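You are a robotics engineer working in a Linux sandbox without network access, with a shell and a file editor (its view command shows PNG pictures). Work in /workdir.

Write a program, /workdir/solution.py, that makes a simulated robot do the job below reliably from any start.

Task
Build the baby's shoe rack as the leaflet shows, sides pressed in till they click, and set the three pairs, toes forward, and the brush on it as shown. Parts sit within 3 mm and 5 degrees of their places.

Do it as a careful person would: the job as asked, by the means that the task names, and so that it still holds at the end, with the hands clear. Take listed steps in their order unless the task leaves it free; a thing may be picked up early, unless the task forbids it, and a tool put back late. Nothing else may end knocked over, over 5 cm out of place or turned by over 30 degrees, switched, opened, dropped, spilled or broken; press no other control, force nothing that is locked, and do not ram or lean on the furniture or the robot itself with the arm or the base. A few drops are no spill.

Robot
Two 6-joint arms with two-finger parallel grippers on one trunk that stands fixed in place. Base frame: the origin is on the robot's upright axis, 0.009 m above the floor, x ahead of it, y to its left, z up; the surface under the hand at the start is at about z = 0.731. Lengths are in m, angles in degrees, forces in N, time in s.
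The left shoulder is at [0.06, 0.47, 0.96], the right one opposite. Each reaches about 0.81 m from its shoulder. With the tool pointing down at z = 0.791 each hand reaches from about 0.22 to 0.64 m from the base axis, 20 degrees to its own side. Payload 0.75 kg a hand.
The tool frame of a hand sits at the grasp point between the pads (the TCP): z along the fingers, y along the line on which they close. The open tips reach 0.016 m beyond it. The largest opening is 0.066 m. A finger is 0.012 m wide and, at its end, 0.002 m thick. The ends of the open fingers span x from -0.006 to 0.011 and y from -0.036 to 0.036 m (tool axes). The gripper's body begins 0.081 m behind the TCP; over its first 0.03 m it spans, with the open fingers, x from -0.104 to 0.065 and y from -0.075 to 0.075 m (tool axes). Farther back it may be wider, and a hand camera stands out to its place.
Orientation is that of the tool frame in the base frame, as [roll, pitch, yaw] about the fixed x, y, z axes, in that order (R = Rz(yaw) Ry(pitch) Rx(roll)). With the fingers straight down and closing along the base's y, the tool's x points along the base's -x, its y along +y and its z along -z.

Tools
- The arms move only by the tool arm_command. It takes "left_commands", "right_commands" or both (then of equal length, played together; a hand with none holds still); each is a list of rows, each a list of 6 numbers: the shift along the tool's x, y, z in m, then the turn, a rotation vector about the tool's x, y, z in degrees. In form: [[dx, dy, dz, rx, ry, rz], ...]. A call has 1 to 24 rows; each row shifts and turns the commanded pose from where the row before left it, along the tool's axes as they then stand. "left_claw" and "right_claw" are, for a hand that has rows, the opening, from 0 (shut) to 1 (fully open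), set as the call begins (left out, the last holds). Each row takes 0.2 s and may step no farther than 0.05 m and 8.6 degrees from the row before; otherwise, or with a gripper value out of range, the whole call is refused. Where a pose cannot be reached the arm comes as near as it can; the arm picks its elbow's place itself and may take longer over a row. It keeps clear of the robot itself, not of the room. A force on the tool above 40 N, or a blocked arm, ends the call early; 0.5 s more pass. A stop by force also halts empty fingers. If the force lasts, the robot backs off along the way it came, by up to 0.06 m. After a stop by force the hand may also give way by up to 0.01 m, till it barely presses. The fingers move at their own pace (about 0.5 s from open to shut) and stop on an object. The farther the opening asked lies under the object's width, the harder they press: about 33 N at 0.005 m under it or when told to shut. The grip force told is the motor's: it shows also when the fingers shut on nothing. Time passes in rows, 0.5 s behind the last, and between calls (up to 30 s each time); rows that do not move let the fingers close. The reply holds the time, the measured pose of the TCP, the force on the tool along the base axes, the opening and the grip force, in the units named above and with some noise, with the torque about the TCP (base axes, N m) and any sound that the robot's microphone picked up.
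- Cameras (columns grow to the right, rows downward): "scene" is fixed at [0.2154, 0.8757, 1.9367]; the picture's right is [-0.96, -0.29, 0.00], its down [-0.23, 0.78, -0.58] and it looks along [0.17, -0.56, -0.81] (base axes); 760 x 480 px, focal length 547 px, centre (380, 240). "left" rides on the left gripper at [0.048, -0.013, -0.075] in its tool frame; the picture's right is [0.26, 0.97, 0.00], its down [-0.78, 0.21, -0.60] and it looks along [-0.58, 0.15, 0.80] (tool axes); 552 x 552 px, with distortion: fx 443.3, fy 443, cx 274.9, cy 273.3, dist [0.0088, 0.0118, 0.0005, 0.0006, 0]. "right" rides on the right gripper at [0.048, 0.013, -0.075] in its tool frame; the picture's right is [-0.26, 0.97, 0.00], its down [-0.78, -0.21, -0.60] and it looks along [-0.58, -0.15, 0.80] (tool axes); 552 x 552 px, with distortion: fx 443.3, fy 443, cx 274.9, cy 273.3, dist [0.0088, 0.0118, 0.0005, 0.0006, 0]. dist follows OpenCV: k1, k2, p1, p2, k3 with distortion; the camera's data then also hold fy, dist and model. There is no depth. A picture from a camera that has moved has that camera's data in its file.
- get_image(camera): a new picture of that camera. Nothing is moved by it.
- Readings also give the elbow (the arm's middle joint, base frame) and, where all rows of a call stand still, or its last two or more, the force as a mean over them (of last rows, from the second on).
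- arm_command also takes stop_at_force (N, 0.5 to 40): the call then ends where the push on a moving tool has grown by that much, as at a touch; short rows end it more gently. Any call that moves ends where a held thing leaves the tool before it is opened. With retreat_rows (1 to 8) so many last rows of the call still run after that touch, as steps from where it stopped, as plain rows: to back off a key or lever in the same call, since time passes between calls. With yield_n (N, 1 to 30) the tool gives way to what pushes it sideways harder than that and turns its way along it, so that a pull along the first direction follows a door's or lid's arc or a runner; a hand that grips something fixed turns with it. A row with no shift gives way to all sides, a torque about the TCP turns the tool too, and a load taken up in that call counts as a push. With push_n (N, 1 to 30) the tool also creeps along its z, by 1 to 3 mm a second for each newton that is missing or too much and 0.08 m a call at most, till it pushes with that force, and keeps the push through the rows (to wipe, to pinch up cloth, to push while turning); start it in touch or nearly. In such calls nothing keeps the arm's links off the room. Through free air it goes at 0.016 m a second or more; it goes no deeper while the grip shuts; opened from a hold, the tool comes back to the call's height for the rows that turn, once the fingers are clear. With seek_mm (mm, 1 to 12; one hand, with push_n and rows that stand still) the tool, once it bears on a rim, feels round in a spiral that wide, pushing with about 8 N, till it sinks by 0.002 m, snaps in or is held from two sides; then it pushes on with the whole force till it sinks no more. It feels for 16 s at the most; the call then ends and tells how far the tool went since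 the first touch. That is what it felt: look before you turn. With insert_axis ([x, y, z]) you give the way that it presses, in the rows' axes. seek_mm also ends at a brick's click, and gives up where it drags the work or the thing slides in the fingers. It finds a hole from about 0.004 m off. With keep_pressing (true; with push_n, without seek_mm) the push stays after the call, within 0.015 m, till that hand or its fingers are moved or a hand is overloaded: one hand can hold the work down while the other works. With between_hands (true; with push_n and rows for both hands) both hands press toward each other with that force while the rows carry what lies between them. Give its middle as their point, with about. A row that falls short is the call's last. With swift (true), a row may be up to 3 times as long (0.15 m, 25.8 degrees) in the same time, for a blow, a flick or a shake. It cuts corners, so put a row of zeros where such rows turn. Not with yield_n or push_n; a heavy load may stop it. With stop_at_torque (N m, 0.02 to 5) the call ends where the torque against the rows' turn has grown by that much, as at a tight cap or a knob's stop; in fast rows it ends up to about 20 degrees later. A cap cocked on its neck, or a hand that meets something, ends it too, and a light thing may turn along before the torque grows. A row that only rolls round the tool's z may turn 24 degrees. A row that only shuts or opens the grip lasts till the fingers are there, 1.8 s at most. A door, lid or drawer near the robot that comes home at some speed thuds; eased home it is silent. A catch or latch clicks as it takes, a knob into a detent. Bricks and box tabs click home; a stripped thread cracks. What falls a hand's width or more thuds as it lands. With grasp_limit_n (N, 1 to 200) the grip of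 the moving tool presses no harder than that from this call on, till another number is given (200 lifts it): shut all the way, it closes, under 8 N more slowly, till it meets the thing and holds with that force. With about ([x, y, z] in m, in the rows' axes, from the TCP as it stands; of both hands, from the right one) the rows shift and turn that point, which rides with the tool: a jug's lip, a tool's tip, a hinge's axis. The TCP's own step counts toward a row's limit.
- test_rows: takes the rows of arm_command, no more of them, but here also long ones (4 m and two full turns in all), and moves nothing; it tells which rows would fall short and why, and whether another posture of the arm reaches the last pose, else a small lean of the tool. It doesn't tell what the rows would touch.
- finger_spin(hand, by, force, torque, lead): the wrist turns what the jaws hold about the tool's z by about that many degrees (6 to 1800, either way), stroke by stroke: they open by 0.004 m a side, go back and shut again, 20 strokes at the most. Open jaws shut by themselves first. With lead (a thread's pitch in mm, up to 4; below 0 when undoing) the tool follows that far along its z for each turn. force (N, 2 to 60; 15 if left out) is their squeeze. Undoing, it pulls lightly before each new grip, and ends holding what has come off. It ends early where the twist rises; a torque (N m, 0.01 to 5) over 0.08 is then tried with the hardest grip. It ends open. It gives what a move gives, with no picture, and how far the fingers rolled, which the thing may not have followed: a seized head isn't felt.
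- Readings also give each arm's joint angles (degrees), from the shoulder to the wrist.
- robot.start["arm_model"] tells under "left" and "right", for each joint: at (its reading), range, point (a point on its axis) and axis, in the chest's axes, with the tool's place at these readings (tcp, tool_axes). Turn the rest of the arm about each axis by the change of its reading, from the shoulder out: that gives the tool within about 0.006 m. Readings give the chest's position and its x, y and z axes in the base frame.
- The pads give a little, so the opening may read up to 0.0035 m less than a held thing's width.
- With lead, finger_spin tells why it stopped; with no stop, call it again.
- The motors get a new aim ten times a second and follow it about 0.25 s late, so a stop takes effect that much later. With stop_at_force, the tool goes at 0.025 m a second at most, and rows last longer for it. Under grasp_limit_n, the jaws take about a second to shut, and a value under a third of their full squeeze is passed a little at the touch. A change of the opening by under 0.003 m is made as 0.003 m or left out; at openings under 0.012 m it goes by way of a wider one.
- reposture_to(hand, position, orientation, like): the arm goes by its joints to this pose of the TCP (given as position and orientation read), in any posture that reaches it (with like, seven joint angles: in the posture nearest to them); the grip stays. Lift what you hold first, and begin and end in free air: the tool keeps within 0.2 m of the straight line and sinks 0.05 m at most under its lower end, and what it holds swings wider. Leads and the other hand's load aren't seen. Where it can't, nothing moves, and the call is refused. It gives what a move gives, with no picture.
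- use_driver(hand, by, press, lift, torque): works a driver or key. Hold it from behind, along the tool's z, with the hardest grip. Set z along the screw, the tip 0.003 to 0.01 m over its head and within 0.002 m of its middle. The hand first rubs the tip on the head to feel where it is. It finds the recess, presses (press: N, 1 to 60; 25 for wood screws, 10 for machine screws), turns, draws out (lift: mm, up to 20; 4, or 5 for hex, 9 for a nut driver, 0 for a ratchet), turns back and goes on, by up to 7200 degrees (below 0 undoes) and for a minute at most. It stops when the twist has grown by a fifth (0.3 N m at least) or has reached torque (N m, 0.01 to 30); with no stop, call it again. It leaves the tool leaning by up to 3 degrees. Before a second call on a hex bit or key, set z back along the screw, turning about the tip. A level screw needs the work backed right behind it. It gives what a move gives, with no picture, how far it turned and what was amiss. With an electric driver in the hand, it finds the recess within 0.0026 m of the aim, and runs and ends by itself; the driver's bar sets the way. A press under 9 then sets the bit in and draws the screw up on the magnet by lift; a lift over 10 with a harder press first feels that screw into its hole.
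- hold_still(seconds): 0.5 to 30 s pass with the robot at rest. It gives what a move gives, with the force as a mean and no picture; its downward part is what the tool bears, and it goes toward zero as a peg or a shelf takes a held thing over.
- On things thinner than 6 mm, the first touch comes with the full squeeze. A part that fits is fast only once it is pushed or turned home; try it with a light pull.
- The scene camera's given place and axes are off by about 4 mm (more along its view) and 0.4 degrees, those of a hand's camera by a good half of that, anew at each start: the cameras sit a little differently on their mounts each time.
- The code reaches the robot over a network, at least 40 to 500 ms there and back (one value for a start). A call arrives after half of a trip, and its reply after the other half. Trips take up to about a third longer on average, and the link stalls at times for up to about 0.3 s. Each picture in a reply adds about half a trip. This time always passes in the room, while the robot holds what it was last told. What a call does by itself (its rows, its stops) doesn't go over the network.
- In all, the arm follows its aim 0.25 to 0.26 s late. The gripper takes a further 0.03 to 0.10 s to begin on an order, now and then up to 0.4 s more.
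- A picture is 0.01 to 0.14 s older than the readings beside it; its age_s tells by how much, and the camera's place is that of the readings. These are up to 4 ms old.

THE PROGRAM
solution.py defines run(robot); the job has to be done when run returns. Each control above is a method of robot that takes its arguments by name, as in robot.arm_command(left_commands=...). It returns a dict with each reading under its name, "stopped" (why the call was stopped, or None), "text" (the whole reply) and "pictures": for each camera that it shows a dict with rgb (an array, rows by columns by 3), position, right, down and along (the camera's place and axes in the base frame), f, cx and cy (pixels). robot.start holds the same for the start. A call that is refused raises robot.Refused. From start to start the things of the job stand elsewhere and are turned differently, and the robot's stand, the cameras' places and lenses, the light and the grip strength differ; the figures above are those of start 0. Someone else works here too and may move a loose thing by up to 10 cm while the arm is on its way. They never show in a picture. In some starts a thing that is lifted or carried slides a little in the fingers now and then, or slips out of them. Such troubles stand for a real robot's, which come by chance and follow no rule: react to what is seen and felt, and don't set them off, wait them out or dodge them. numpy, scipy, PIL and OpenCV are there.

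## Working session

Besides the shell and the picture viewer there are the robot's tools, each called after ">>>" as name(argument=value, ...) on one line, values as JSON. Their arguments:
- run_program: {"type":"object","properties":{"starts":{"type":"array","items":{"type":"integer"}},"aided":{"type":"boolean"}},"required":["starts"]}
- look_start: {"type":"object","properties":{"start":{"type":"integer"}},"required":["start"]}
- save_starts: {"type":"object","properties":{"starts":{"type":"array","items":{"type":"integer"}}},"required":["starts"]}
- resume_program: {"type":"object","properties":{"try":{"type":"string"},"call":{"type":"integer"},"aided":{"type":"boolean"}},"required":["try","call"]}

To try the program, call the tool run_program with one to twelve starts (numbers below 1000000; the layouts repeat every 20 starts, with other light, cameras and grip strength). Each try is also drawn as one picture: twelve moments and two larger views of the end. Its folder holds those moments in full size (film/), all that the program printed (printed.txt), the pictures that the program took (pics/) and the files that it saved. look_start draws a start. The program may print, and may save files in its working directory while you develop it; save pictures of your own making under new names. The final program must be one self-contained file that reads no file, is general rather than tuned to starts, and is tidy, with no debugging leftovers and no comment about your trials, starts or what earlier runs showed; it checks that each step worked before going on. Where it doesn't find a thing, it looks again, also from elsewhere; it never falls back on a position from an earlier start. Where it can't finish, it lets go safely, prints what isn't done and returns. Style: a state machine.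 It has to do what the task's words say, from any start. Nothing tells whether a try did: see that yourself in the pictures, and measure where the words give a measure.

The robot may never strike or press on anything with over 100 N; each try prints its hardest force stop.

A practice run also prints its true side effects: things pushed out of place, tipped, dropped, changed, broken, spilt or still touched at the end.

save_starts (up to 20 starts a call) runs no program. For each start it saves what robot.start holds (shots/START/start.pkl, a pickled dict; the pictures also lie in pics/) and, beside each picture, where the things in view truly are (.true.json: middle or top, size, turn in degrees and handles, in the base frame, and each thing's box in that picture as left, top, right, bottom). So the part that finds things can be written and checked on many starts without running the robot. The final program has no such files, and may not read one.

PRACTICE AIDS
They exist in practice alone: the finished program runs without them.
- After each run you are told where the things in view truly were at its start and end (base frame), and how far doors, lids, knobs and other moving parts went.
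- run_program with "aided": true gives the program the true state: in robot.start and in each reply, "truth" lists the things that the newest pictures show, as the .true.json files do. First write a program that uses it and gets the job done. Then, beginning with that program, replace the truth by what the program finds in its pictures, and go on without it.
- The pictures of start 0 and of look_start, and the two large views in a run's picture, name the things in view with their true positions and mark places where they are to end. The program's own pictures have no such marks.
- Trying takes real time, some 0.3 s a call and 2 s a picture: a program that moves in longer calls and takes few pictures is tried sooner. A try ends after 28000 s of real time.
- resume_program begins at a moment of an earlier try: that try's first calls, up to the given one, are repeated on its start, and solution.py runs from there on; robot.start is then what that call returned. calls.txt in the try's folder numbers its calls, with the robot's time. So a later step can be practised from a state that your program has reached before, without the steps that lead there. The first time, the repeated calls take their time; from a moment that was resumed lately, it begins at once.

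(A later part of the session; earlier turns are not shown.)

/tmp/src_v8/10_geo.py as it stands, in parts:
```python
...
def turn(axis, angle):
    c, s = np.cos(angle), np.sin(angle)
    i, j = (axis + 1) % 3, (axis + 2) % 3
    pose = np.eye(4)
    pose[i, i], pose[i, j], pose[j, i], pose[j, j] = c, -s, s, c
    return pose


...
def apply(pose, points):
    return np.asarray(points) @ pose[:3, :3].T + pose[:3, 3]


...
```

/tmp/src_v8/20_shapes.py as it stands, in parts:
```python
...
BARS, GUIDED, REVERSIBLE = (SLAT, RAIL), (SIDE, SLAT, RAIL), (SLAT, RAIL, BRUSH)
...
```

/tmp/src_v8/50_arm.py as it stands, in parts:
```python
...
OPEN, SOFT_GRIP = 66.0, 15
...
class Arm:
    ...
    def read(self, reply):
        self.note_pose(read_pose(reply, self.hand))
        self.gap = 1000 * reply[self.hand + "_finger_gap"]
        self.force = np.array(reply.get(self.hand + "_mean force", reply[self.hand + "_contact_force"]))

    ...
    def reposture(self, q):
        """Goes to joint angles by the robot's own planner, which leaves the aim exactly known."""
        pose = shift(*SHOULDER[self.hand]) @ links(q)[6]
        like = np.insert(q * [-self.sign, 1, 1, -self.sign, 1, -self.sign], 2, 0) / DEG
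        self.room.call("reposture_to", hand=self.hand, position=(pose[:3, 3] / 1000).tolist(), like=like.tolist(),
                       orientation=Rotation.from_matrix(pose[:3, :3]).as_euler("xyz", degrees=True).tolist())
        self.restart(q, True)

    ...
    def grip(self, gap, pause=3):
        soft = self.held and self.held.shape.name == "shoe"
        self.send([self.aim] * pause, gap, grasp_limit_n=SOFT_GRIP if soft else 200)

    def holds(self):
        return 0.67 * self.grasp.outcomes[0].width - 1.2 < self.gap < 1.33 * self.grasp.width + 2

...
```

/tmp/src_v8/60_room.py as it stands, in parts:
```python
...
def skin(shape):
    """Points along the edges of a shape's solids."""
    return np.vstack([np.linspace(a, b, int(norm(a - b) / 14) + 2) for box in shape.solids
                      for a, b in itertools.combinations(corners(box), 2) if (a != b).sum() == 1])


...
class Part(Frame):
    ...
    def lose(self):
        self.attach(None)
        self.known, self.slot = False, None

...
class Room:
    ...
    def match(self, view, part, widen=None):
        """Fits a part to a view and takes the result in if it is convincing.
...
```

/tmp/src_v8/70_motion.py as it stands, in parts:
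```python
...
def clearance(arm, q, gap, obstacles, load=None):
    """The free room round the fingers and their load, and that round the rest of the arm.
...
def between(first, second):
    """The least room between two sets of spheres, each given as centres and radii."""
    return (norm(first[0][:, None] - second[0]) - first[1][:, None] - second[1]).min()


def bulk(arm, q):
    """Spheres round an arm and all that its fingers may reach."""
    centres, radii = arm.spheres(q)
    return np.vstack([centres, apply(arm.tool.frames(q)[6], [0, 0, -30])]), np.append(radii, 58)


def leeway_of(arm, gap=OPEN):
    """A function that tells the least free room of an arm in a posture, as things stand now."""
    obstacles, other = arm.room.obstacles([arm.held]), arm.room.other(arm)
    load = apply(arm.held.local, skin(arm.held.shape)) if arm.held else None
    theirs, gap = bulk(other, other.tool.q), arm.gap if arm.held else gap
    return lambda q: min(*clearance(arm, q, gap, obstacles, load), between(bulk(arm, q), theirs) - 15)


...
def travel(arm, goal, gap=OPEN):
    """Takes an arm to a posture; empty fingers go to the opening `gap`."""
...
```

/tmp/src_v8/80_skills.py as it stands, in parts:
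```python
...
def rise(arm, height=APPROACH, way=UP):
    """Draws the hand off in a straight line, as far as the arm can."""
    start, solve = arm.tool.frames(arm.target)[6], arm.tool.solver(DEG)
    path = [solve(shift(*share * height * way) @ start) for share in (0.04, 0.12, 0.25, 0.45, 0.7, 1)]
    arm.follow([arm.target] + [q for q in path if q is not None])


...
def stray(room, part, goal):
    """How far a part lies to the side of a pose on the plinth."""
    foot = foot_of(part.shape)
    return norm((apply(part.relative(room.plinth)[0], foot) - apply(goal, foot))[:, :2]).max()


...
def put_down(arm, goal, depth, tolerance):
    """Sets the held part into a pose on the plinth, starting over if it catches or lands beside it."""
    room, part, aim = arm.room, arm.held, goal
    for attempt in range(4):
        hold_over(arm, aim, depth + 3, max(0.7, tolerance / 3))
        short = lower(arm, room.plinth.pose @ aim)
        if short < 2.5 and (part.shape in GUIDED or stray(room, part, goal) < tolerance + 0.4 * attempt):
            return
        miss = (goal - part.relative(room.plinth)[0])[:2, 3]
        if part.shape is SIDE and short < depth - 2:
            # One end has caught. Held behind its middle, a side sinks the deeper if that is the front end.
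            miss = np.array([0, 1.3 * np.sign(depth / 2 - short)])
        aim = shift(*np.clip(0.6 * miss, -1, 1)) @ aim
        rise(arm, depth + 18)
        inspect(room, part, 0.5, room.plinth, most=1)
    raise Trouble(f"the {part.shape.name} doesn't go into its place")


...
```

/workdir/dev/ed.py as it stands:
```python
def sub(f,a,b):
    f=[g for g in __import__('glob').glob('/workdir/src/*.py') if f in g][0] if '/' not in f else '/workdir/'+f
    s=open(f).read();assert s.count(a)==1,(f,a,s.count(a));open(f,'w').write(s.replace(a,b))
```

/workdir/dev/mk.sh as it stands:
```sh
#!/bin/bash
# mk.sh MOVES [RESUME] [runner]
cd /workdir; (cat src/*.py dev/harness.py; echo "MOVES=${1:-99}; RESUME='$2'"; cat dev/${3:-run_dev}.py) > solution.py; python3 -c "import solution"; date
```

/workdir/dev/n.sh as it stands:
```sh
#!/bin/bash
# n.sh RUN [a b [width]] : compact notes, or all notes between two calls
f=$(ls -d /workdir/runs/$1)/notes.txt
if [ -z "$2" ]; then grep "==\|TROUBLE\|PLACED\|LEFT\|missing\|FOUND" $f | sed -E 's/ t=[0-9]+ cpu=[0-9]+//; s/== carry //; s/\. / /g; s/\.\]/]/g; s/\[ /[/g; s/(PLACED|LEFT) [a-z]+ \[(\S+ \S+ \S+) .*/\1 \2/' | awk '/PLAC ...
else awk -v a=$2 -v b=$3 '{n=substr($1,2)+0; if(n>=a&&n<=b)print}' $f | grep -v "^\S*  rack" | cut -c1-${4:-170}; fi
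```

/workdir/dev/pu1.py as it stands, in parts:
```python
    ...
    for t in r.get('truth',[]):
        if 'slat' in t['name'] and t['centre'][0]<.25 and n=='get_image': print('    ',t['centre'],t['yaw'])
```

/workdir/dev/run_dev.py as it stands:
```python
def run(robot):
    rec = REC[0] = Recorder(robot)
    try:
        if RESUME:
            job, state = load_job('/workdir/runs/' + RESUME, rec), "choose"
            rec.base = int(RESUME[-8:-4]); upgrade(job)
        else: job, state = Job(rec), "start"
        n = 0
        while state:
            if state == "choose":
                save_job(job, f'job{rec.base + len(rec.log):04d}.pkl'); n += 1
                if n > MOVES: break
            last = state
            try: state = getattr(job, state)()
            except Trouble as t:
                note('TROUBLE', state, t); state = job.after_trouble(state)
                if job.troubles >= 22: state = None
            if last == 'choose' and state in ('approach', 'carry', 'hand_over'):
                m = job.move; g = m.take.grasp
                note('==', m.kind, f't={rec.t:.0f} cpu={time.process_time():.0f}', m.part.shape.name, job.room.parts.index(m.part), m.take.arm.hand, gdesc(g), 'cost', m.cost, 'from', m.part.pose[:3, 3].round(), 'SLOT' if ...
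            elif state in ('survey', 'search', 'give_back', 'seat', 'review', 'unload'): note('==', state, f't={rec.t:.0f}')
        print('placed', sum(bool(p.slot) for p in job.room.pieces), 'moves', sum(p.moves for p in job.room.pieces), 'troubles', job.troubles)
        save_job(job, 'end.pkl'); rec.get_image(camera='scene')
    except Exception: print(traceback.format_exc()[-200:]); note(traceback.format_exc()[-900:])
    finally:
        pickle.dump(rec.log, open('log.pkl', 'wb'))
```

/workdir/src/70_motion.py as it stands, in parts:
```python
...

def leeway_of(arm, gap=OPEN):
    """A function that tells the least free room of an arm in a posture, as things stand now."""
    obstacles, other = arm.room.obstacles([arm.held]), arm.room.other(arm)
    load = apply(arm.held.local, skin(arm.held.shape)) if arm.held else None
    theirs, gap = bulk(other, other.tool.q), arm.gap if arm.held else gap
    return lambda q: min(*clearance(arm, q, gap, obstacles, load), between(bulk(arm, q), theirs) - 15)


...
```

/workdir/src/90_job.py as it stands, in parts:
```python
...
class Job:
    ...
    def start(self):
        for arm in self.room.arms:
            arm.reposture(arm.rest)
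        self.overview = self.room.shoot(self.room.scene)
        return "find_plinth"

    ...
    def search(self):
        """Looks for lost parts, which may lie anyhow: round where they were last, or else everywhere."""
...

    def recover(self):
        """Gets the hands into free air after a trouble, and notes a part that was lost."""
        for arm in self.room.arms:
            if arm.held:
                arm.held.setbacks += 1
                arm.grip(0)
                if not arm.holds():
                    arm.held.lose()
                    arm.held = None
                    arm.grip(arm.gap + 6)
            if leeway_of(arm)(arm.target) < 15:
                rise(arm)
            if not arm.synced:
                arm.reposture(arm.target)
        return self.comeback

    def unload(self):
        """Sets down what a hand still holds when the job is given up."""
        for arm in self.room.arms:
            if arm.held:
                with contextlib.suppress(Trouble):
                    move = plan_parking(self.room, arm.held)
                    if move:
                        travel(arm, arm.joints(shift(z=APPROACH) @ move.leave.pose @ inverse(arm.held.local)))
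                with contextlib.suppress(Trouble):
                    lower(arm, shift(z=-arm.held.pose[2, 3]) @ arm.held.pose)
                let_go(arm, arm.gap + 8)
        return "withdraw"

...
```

```bash
cd /workdir/dev; ./n.sh '042_start231' 925 963 130 | grep -v "view"; python3 - <<'E'
from lib import *
L=pickle.load(open('/workdir/runs/042_start231/log.pkl','rb'))
for i in (961,962,963,964):
    n,k,r=L[i];print(i+1,n,{a:(np.round(b,4).tolist()) for a,b in k.items()} if n!='get_image' else k); print('   ',r['text'][:900].replace('\n',' | ') if i in(962,) else '')
E
```

```text
[928] lowered 0.59 [ 0.28 0.66 0.6 -0.05 0.03 -0.1 ] [ 0.3 -0.31 0.87]
[932] PLACED shoe [ 1.13 -0. -0.1 -0.02 -0.01 -0.64] 0.65
[932] == carry t=1874 cpu=135 shoe 18 right lean-30 roll-8 at[ 0. 12. 9.] cost 2.19 from [ 404. -336. 0.] SLOT [-26. 53. 100.]
[940]  home 1 1.12 q2 130
[942] take at grasp [ 1.34 -2.43 0.44 0.47 0.52 0.03] [-1.28 -0.8 1.18]
[943] closed 28.50 of 29.31
[943] in hand [-0.15 1.14 1.01 0.48 0.39 0.33] 1.91 gap 28.50
[945] in hand [ 0.18 2.13 0.71 0.68 0.92 -2.46] 2.05 gap 28.50
[948] in hand [ 0.06 2.85 0.99 1.24 1.34 -2.25] 2.16 gap 28.50
[957] inspected [-0.67 3.98 -2.22 -7.15 8.35 -5.06] 3.73
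[960]  home 2 0.76 q2 39
[962] in hand [-1.56 1.21 1.54 -1.89 12.31 -2.05] 1.36 gap 28.30
[962] over 5.77
[962] TROUBLE insert the right arm can't reach
[963] EXTRA {'left hand out of reach, approached as far as the arm can': 'row 5 (row 5: the arm would meet the other arm; short by
[963] TROUBLE recover the left arm was stopped: out of reach
962 get_image {'camera': 'left'}
    
963 arm_command {'left_commands': [[0.0, 0.0, 0.0, -0.0003, -0.0001, 0.0001], [-0.0082, -0.0054, -0.0067, 0.5639, -0.1225, -1.1714], [-0.0031, -0.0028, -0.0026, 0.0029, -0.034, -0.0038], [-0.005, -0.0045, -0.0043, 0.0127, -0.0392, -0.007], [-0.0077, -0.0069, -0.0066, 0.0175, -0.0608, -0.0125], [-0.0097, -0.0086, -0.0082, 0.0183, -0.0766, -0.0185], [-0.0116, -0.0103, -0.0098, 0.0162, -0.0922, -0.0265], [0.0, 0.0, 0.0, 0.0, 0.0, 0.0]]}
    t: 1939.9 | left_position: [0.2185, 0.0575, 0.9904] | left_orientation: [-134.1, 38.9, -146.2] | left_contact_force: [-0.4, -0.3, -1.1] | left_moment: [-0.03, 0.01, -0.04] | left_finger_gap: 0.066 | left_finger_force: 0.1 | left_joint angles: [89.0, 5.0, 0.0, 116.2, -70.1, 53.4, 148.4] | left_elbow: [0.0619, 0.3848, 1.2539] | left hand out of reach, approached as far as the arm can: row 5 (row 5: the arm would meet the other arm; short by 0.01 m and 0.0 degrees) | right_position: [0.4142, 0.0478, 0.8917] | right_orientation: [-167.5, 37.2, -167.3] | right_contact_force: [0.1, 0.3, 0.6] | right_moment: [-0.03, 0.0, 0.0] | right_finger_gap: 0.0283 | right_finger_force: 13.7 | right_joint angles: [66.7, 56.3, 0.0, 39.4, -38.6, 75.7, 65.2] | right_elbow: [0.1719, -0.2099, 1.0769] | left joints allow a turn about the tool's z of: [130.0, 0.0] | chest position: [-0.0002, -0.0, 0.9602] | chest axes: [[1.0, 0.0, 0.0], [0.0, 1.0, 0.0],
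964 arm_command {'left_commands': [[-0.0105, -0.0113, -0.0063, 1.4553, -0.4251, -1.3024], [-0.0016, -0.0014, -0.0013, 0.0036, -0.0122, -0.0024], [-0.0031, -0.0027, -0.0026, 0.0069, -0.0244, -0.005], [-0.0051, -0.0045, -0.0043, 0.0102, -0.0399, -0.0089], [-0.0078, -0.0068, -0.0065, 0.0136, -0.0616, -0.0154], [-0.0098, -0.0085, -0.0082, 0.013, -0.077, -0.0222], [-0.0117, -0.0102, -0.0098, 0.0097, -0.0919, -0.0306], [0.0, 0.0, 0.0, 0.0, 0.0, 0.0]]}
    
965 arm_command {'left_commands': [[-0.0101, -0.0114, -0.0066, 1.4962, -0.3868, -1.2676], [-0.0016, -0.0014, -0.0013, 0.0036, -0.0122, -0.0024], [-0.0031, -0.0027, -0.0026, 0.0069, -0.0244, -0.005], [-0.0051, -0.0045, -0.0043, 0.0102, -0.0399, -0.0089], [-0.0078, -0.0068, -0.0065, 0.0136, -0.0616, -0.0154], [-0.0098, -0.0085, -0.0082, 0.013, -0.077, -0.0222], [-0.0117, -0.0102, -0.0098, 0.0097, -0.0919, -0.0306], [0.0, 0.0, 0.0, 0.0, 0.0, 0.0]]}
    
```

```bash
cd /workdir/dev; ./n.sh '042_start221' 620 660 130 | grep -v "view\|home" | head -24; echo; ./n.sh '042_start218' 724 760 130 | grep -v "view\|home" | head -16;  n=$(grep "TROUBLE set_down" ../runs/033_start158/notes.txt | head -1 | tr -d '[' | cut -d']' -f1); ./n.sh '033_start158' $((n-55)) $((n-15)) 130 | grep -v "view\|home" | tail -14
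```

```text
[625] PLACED rail [-0.1 1.22 -1.83 8.7 0.13 0.06] 0.43
[625] == carry t=1012 cpu=70 shoe 15 right lean30 roll30 at[-10. 25. 16.] cost 16.35 from [ 680. -110. -0.] to [ 404. -445. 0.]
[636] take at grasp [ 0.29 -0.51 -0.53 0.2 -0. -0.05] [-4. -2.22 1.25]
[637] closed 3.80 of 10.45
[637] in hand [ 0.29 0.01 -0.53 0.07 -0.15 -0.12] 1.79 gap 3.80
[639] in hand [-1.5 -0.73 0.64 0.08 0.42 0.42] 2.11 gap 3.80
[641] in hand [-1.74 -2.8 -0.11 0.82 0.59 0.68] 2.27 gap 3.80
[646] in hand [-1.87 -3.01 -0.08 1.3 0.78 0.81] 2.23 gap 3.80
[646] over 1.52
[648] lowered 4.20 [-1.21 0.88 3.97 0.38 0.21 -0.04] [-2.88 -1.58 10.12]
[653] in hand [-1.98 -3.06 -0.1 1.51 0.91 0.79] 2.23 gap 3.80
[653] over 0.80
[655] lowered 4.28 [-0.24 0.25 4.18 0.2 -0.02 -0.07] [-1.94 -3.11 10.6 ]
[660] in hand [-2.1 -2.99 -0.17 1.75 1.06 0.8 ] 2.22 gap 3.80
[660] over 1.30

[724] == carry t=1222 cpu=91 shoe 15 right lean-20 roll36 at[10. 25. 16.] cost 15.75 from [ 760. -291. 0.] to [ 554. -467. 0.]
[736] take at grasp [-1.14 3.75 -2.1 -0.27 -0.11 0.05] [-3.17 -1.13 0.89]
[737] closed 3.60 of 12.45
[737] in hand [-1.3 -0.43 -1.9 -0.11 -0.27 0.03] 1.74 gap 3.60
[739] in hand [ 1.35 -4.51 1.01 -0.31 0.05 -2.1 ] 2.14 gap 3.60
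[741] in hand [ 1.31 -5.42 1.2 -0.93 0.31 -2.16] 2.26 gap 3.60
[745] in hand [ 1.05 -1.84 -0.64 -5.38 -1.03 -1.85] 2.08 gap 3.60
[745] over 3.70
[749] in hand [ 0.67 -2.62 -0.29 -4.92 -1.48 -1.88] 1.38 gap 3.60
[749] over 1.11
[752] lowered 5.09 [-1.5 3.75 4.69 0.96 0.18 0.11] [-3.69 0.8 6.69]
[757] in hand [ 0.95 -2.44 -0.07 -6.19 -0.53 -2. ] 1.22 gap 3.60
[757] over 0.36
[759] lowered 4.57 [ 0.28 0.88 4.41 0.33 -0.09 0.22] [-2.15 -0.17 5.36]
[676] lowered -1.03 [ 0.6 -0.25 -1.09 0.28 -0.18 -0.53] [0.32 0.12 1.36]
[680] PLACED shoe [ 1.45 -0.4 -0.07 -0.06 -0.01 -0.5 ] 0.68
[680] == carry t=1243 cpu=66 shoe 15 right lean10 roll-36 at[10. 25. 16.] cost 15.51 from [ 759. -291. 0.] to [ 571. -415. 0.]
[692] take hover miss [-0.02 -0.53 0.56] at grasp [-0.2 -1.98 -0.6 0.02 -0. 0.2 ] [-4.64 -1.13 1.11]
[693] closed 4.00 of 12.45
[693] in hand [-0.24 0.31 -0.51 0.12 -0.06 0.16] 1.75 gap 4.00
[695] in hand [ 0.75 0. -0.71 -0.6 0.81 -0.67] 2.10 gap 4.00
[697] in hand [ 1.05 -0.05 -2.73 1.35 0.13 -0.93] 2.20 gap 3.20
[702] in hand [ 1.16 0.42 -3.84 2.52 -0.06 -1.2 ] 2.18 gap 2.90
[702] over 0.62
[704] lowered 4.85 [-0.13 -2.03 5.06 -0.35 0.26 0.31] [-1.68 -0.81 6.32]
[709] in hand [ 1.26 0.47 -3.8 3.14 -0.21 -1.19] 2.18 gap 3.00
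[709] over 0.45
[712] lowered 4.87 [-1.71 -3.1 5.19 -0.62 0.22 -0.09] [-1.75 -0.81 7.1 ]
```

```bash
cd /workdir/dev; ./n.sh '042_start218' 700 723 130 | grep -v "home" | tail -6 | cut -c1-130; echo; ./n.sh '042_start232' 700 719 130 | grep -v "home" | tail -6; echo; python3 - <<'E'
import glob,re,collections
C=collections.Counter();N=collections.Counter()
for f in sorted(glob.glob('/workdir/runs/042*/notes.txt')):
    for s in open(f).read().split('== '):
        m=re.match(r'carry t=\d+ cpu=\d+ (\w+) \d+ (\w+) (lean\S+ roll\S+).*(SLOT|to) (\[.*\])',s)
        if m and m[4]=='SLOT':
            h=[round(float(x)) for x in re.findall(r'lowered (\S+)',s)];N[m[1]]+=1;C[m[1]]+=sum(x>2.5 for x in h)
            if sum(x>2.5 for x in h)>1: print(f[23:26],re.search(r'\[(\d+)\] ',s)[1],m[1],m[2],m[3],m[5],h)
print(C,N)
E
```

```text
[713] == carry t=1200 cpu=90 shoe 15 right lean10 roll-36 at[10. 25. 16.] cost 15.54 from [ 761. -291. 0.] to [ 570. -488. 0.]
[715]  view r sh15:0.84/75/2.1 sh14:0.94/31/3.3
[719]  view r sh15:0.80/66/3.6
[722]  view r sh15:0.80/69/1.8
[723] take at grasp [ 1.49 -6.19 -3.21 0.8 0.02 -0.31] [-0.66 -0.28 0.53]
[723] TROUBLE pick the fingers don't get round the shoe

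[707] == carry t=1432 cpu=105 shoe 15 right lean-30 roll8 at[-0. 12. 9.] cost 1.56 from [ 673. -283. 0.] SLOT [-26. -76. 45.]
[709]  view r sh15:0.76/85/1.1 br19:0.82/11/0.6
[713]  view r sh15:0.87/47/1.5
[718]  view r sh15:0.83/52/1.6
[719] take at grasp [-3.9 4.64 -2.9 -0.74 -0.35 -0.11] [-1.49 -0.53 1.07]
[719] TROUBLE pick the fingers don't get round the shoe

214 229 slat left lean20 roll0 [ 0. -110. 29.] [7, 4, 5, 0]
214 393 slat left lean10 roll0 [ 0. -78. 29.] [4, 5, 1]
214 552 slat left lean-0 roll0 [ 0. 20. 84.] [7, 7, 0]
221 266 slat left lean-0 roll0 [ 0. -78. 29.] [8, 4, 1]
225 271 slat left lean-0 roll0 [ -0. -46. 29.] [7, 15, 12, 0]
228 507 slat left lean20 roll0 [-0. 52. 84.] [6, 7, 0]
231 292 slat left lean-0 roll8 [ 0. -46. 29.] [6, 6, 0]
234 420 slat left lean-10 roll-8 [ 0. 20. 84.] [7, 6, 0]
238 258 slat left lean20 roll0 [-0. 52. 84.] [6, 5, 3, 1]
238 386 slat left lean-0 roll0 [ 0. -110. 29.] [6, 7, 0]
Counter({'slat': 42, 'rail': 10, 'side': 3, 'shoe': 0, 'brush': 0}) Counter({'shoe': 102, 'slat': 78, 'side': 25, 'rail': 24, 'brush': 11})
```

```bash
cd /workdir/dev; python3 - <<'E'
from ed import sub
s=open('/workdir/src/90_job.py').read()
a=s.index('    def recover(self)');b=s.index('    def unload')
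s=s[:a]+'''    def recover(self):
        """Gets the hands into free air after a trouble, as far as they can, the empty one first."""
        for arm in sorted(self.room.arms, key=lambda arm: bool(arm.held)):
            for step in (feel_load, get_clear, aim_afresh, make_room):
                with contextlib.suppress(Trouble):
                    step(arm)
        return self.comeback

'''+s[b:]
open('/workdir/src/90_job.py','w').write(s)
sub('90_job','''        for arm in self.room.arms:
            with contextlib.suppress(Trouble):
                travel(arm, arm.rest)
''','''        """Takes both arms to rest; one that finds the other in its way gets a second turn."""
        for arm in 2 * self.room.arms:
            with contextlib.suppress(Trouble):
                if arm.target is not arm.rest:
                    travel(arm, arm.rest)
''')
sub('70_motion','''def leeway_of(arm, gap=OPEN):
    """A function that tells the least free room of an arm in a posture, as things stand now."""
    obstacles, other = arm.room.obstacles([arm.held]), arm.room.other(arm)
    load = apply(arm.held.local, skin(arm.held.shape)) if arm.held else None
    theirs, gap = bulk(other, other.tool.q), arm.gap if arm.held else gap
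    return lambda q: min(*clearance(arm, q, gap, obstacles, load), between(bulk(arm, q), theirs) - 15)
''','''def leeway_of(arm, gap=OPEN, apart=15):
    """A function that tells the least free room of an arm in a posture, counting the other arm as `apart` nearer."""
    obstacles, other = arm.room.obstacles([arm.held]), arm.room.other(arm)
    load = apply(arm.held.local, skin(arm.held.shape)) if arm.held else None
    theirs, gap = bulk(other, other.tool.q), arm.gap if arm.held else gap
    return lambda q: min(*clearance(arm, q, gap, obstacles, load), between(bulk(arm, q), theirs) - apart)
''')
sub('80_skills','''        if short < 2.5 and (part.shape in GUIDED or stray(room, part, goal) < tolerance + 0.4 * attempt):
''','''        down = short < (2.5 if arm.grasp.firm else 9)
        if down and (part.shape in GUIDED or stray(room, part, goal) < tolerance + 0.4 * attempt):
''')
open('/workdir/src/80_skills.py','a').write('''

def feel_load(arm):
    """Shuts the fingers anew after a trouble, and notes if their part is gone."""
    if arm.held:
        arm.held.setbacks += 1
        arm.grip(0)
        if not arm.holds():
            arm.held.lose()
            arm.held = None
            arm.grip(arm.gap + 6)


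def get_clear(arm):
    if leeway_of(arm, apart=-np.inf)(arm.target) < 15:
        rise(arm)


def aim_afresh(arm):
    if not arm.synced:
        arm.reposture(arm.target)


def make_room(arm):
    other = arm.room.other(arm)
    if not arm.held and between(bulk(arm, arm.tool.q), bulk(other, other.tool.q)) < 60:
        travel(arm, arm.rest)
''')
E
grep -h "out of reach" ../runs/0[34]*/notes.txt | grep -v "recover\|EXTRA" | cut -c1-90 | sed -E 's/^\[[0-9]+\]//' | sort | uniq -c; python3 - <<'E'
import pickle,glob
for d in sorted(glob.glob('/workdir/runs/0[34]*/log.pkl')):
    n=0
    for i,(m,k,r) in enumerate(pickle.load(open(d,'rb'))):
        if 'out of reach' in r.get('text','') and n<2: n+=1;print(d[14:26],i+1,[p[50:150] for p in r['text'].split('\n') if 'out of reach' in p])
E
```

```text
      3  TROUBLE approach the left arm was stopped: out of reach
      1  TROUBLE pick the left arm was stopped: out of reach
031_start104 124 ['rm can: row 2 (row 2: the arm would meet the other arm; short by 0.008 m and 0.0 degrees)']
031_start104 125 ['rm can: row 1 (row 1: the arm would meet the other arm; short by 0.005 m and 1.0 degrees)']
033_start150 470 ["rm can: row 22 (row 22: the arm would meet the robot's body; short by 0.003 m and 4.0 degrees)"]
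033_start150 475 ["rm can: row 6 (row 6: the arm would meet the robot's body; short by 0.007 m and 3.0 degrees)"]
042_start231 963 ['rm can: row 5 (row 5: the arm would meet the other arm; short by 0.01 m and 0.0 degrees)']
042_start231 964 ['rm can: row 1 (row 1: the arm would meet the other arm; short by 0.016 m and 2.0 degrees)']
```

```bash
cd /workdir/dev; cp ../runs/042_start231/end.pkl ../runs/042_start231/job0983.pkl; sed 's/RESUME, rec), "choose"/RESUME, rec), "recover"/' run_dev.py > run_rec.py; ./mk.sh 20 042_start231/job0983.pkl run_rec; tail -3 ../runs/042_start231/calls.txt
```

```text
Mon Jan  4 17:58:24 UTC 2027
982 1960.3 s arm_command
983 1961.5 s arm_command
984 1961.8 s get_image
```

>>> resume_program(try="042_start231", call=983, aided=true)

```text
start 231: the program ran to its end; ended at 2190 s after 111 calls; force stops 0; side effects: none; picture: runs/043_start231/film.png
truly, at the start (base frame, m): rack plinth middle [0.362, 0.017, 0.754], turned -91.0 degrees; rack slat middle [0.335, 0.297, 0.754], turned -88.0 degrees; heel rail middle [0.299, 0.317, 0.762], turned -87.0 degrees; rack slat middle [0.375, 0.314, 0.754], turned -84.0 degrees; rack slat middle [0.432, 0.335, 0.754], turned -82.0 degrees; rack slat middle [0.573, 0.231, 0.754], turned -80.0 degrees; heel rail middle [0.498, 0.361, 0.762], turned -90.0 degrees; pram shoe middle [0.671, -0.257, 0.76], turned 96.0 degrees; pram shoe middle [0.507, -0.437, 0.76], turned -101.0 degrees; pram shoe middle [0.573, -0.213, 0.76], turned 176.0 degrees; pram shoe middle [0.29, -0.402, 0.76], turned 97.0 degrees; pram shoe middle [0.331, -0.268, 0.76], turned 88.0 degrees; pram shoe middle [0.416, -0.341, 0.76], turned 85.0 degrees; small shoe brush middle [0.613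, -0.06, 0.759], turned -169.0 degrees; stepped side middle [0.375, -0.156, 0.799], turned -88.0 degrees; stepped side middle [0.377, -0.204, 0.799], turned -88.0 degrees
truly, at the end (base frame, m): rack plinth middle [0.362, 0.017, 0.754], turned -91.0 degrees; rack slat middle [0.251, 0.018, 0.783], turned -91.0 degrees; rack slat middle [0.284, 0.018, 0.783], turned 90.0 degrees; rack slat middle [0.316, 0.017, 0.783], turned 89.0 degrees; heel rail middle [0.348, 0.017, 0.791], turned 89.0 degrees; rack slat middle [0.382, 0.017, 0.838], turned -91.0 degrees; rack slat middle [0.414, 0.016, 0.838], turned -91.0 degrees; rack slat middle [0.446, 0.016, 0.838], turned -91.0 degrees; heel rail middle [0.478, 0.016, 0.846], turned -90.0 degrees; pram shoe middle [0.286, 0.09, 0.805], turned 89.0 degrees; pram shoe middle [0.286, 0.046, 0.805], turned 90.0 degrees; pram shoe middle [0.284, -0.009, 0.805], turned 89.0 degrees; pram shoe middle [0.285, -0.054, 0.805], turned 90.0 degrees; pram shoe middle [0.416, 0.087, 0.86], turned 89.0 degrees; pram shoe middle [0.416, 0.043, 0.86], turned 90.0 degrees; stepped side middle [0.363, 0.122, 0.799], turned -91.0 degrees
The rack is built and filled.
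placed 17 moves 25 troubles 0
```

```bash
cd /workdir/dev; python3 ev.py '043*' | cut -c1-150; cp -r ../src /tmp/src_v9; ./mk.sh 150
```

```text
043_start231 placed 17 moves 25 troubles 0 bars 1.0 free 0.5 0.5 1.7 0.6 1.4 1.4 1.0 catch 0 seat 0 search 0 thud 0
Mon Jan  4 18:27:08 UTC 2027
```

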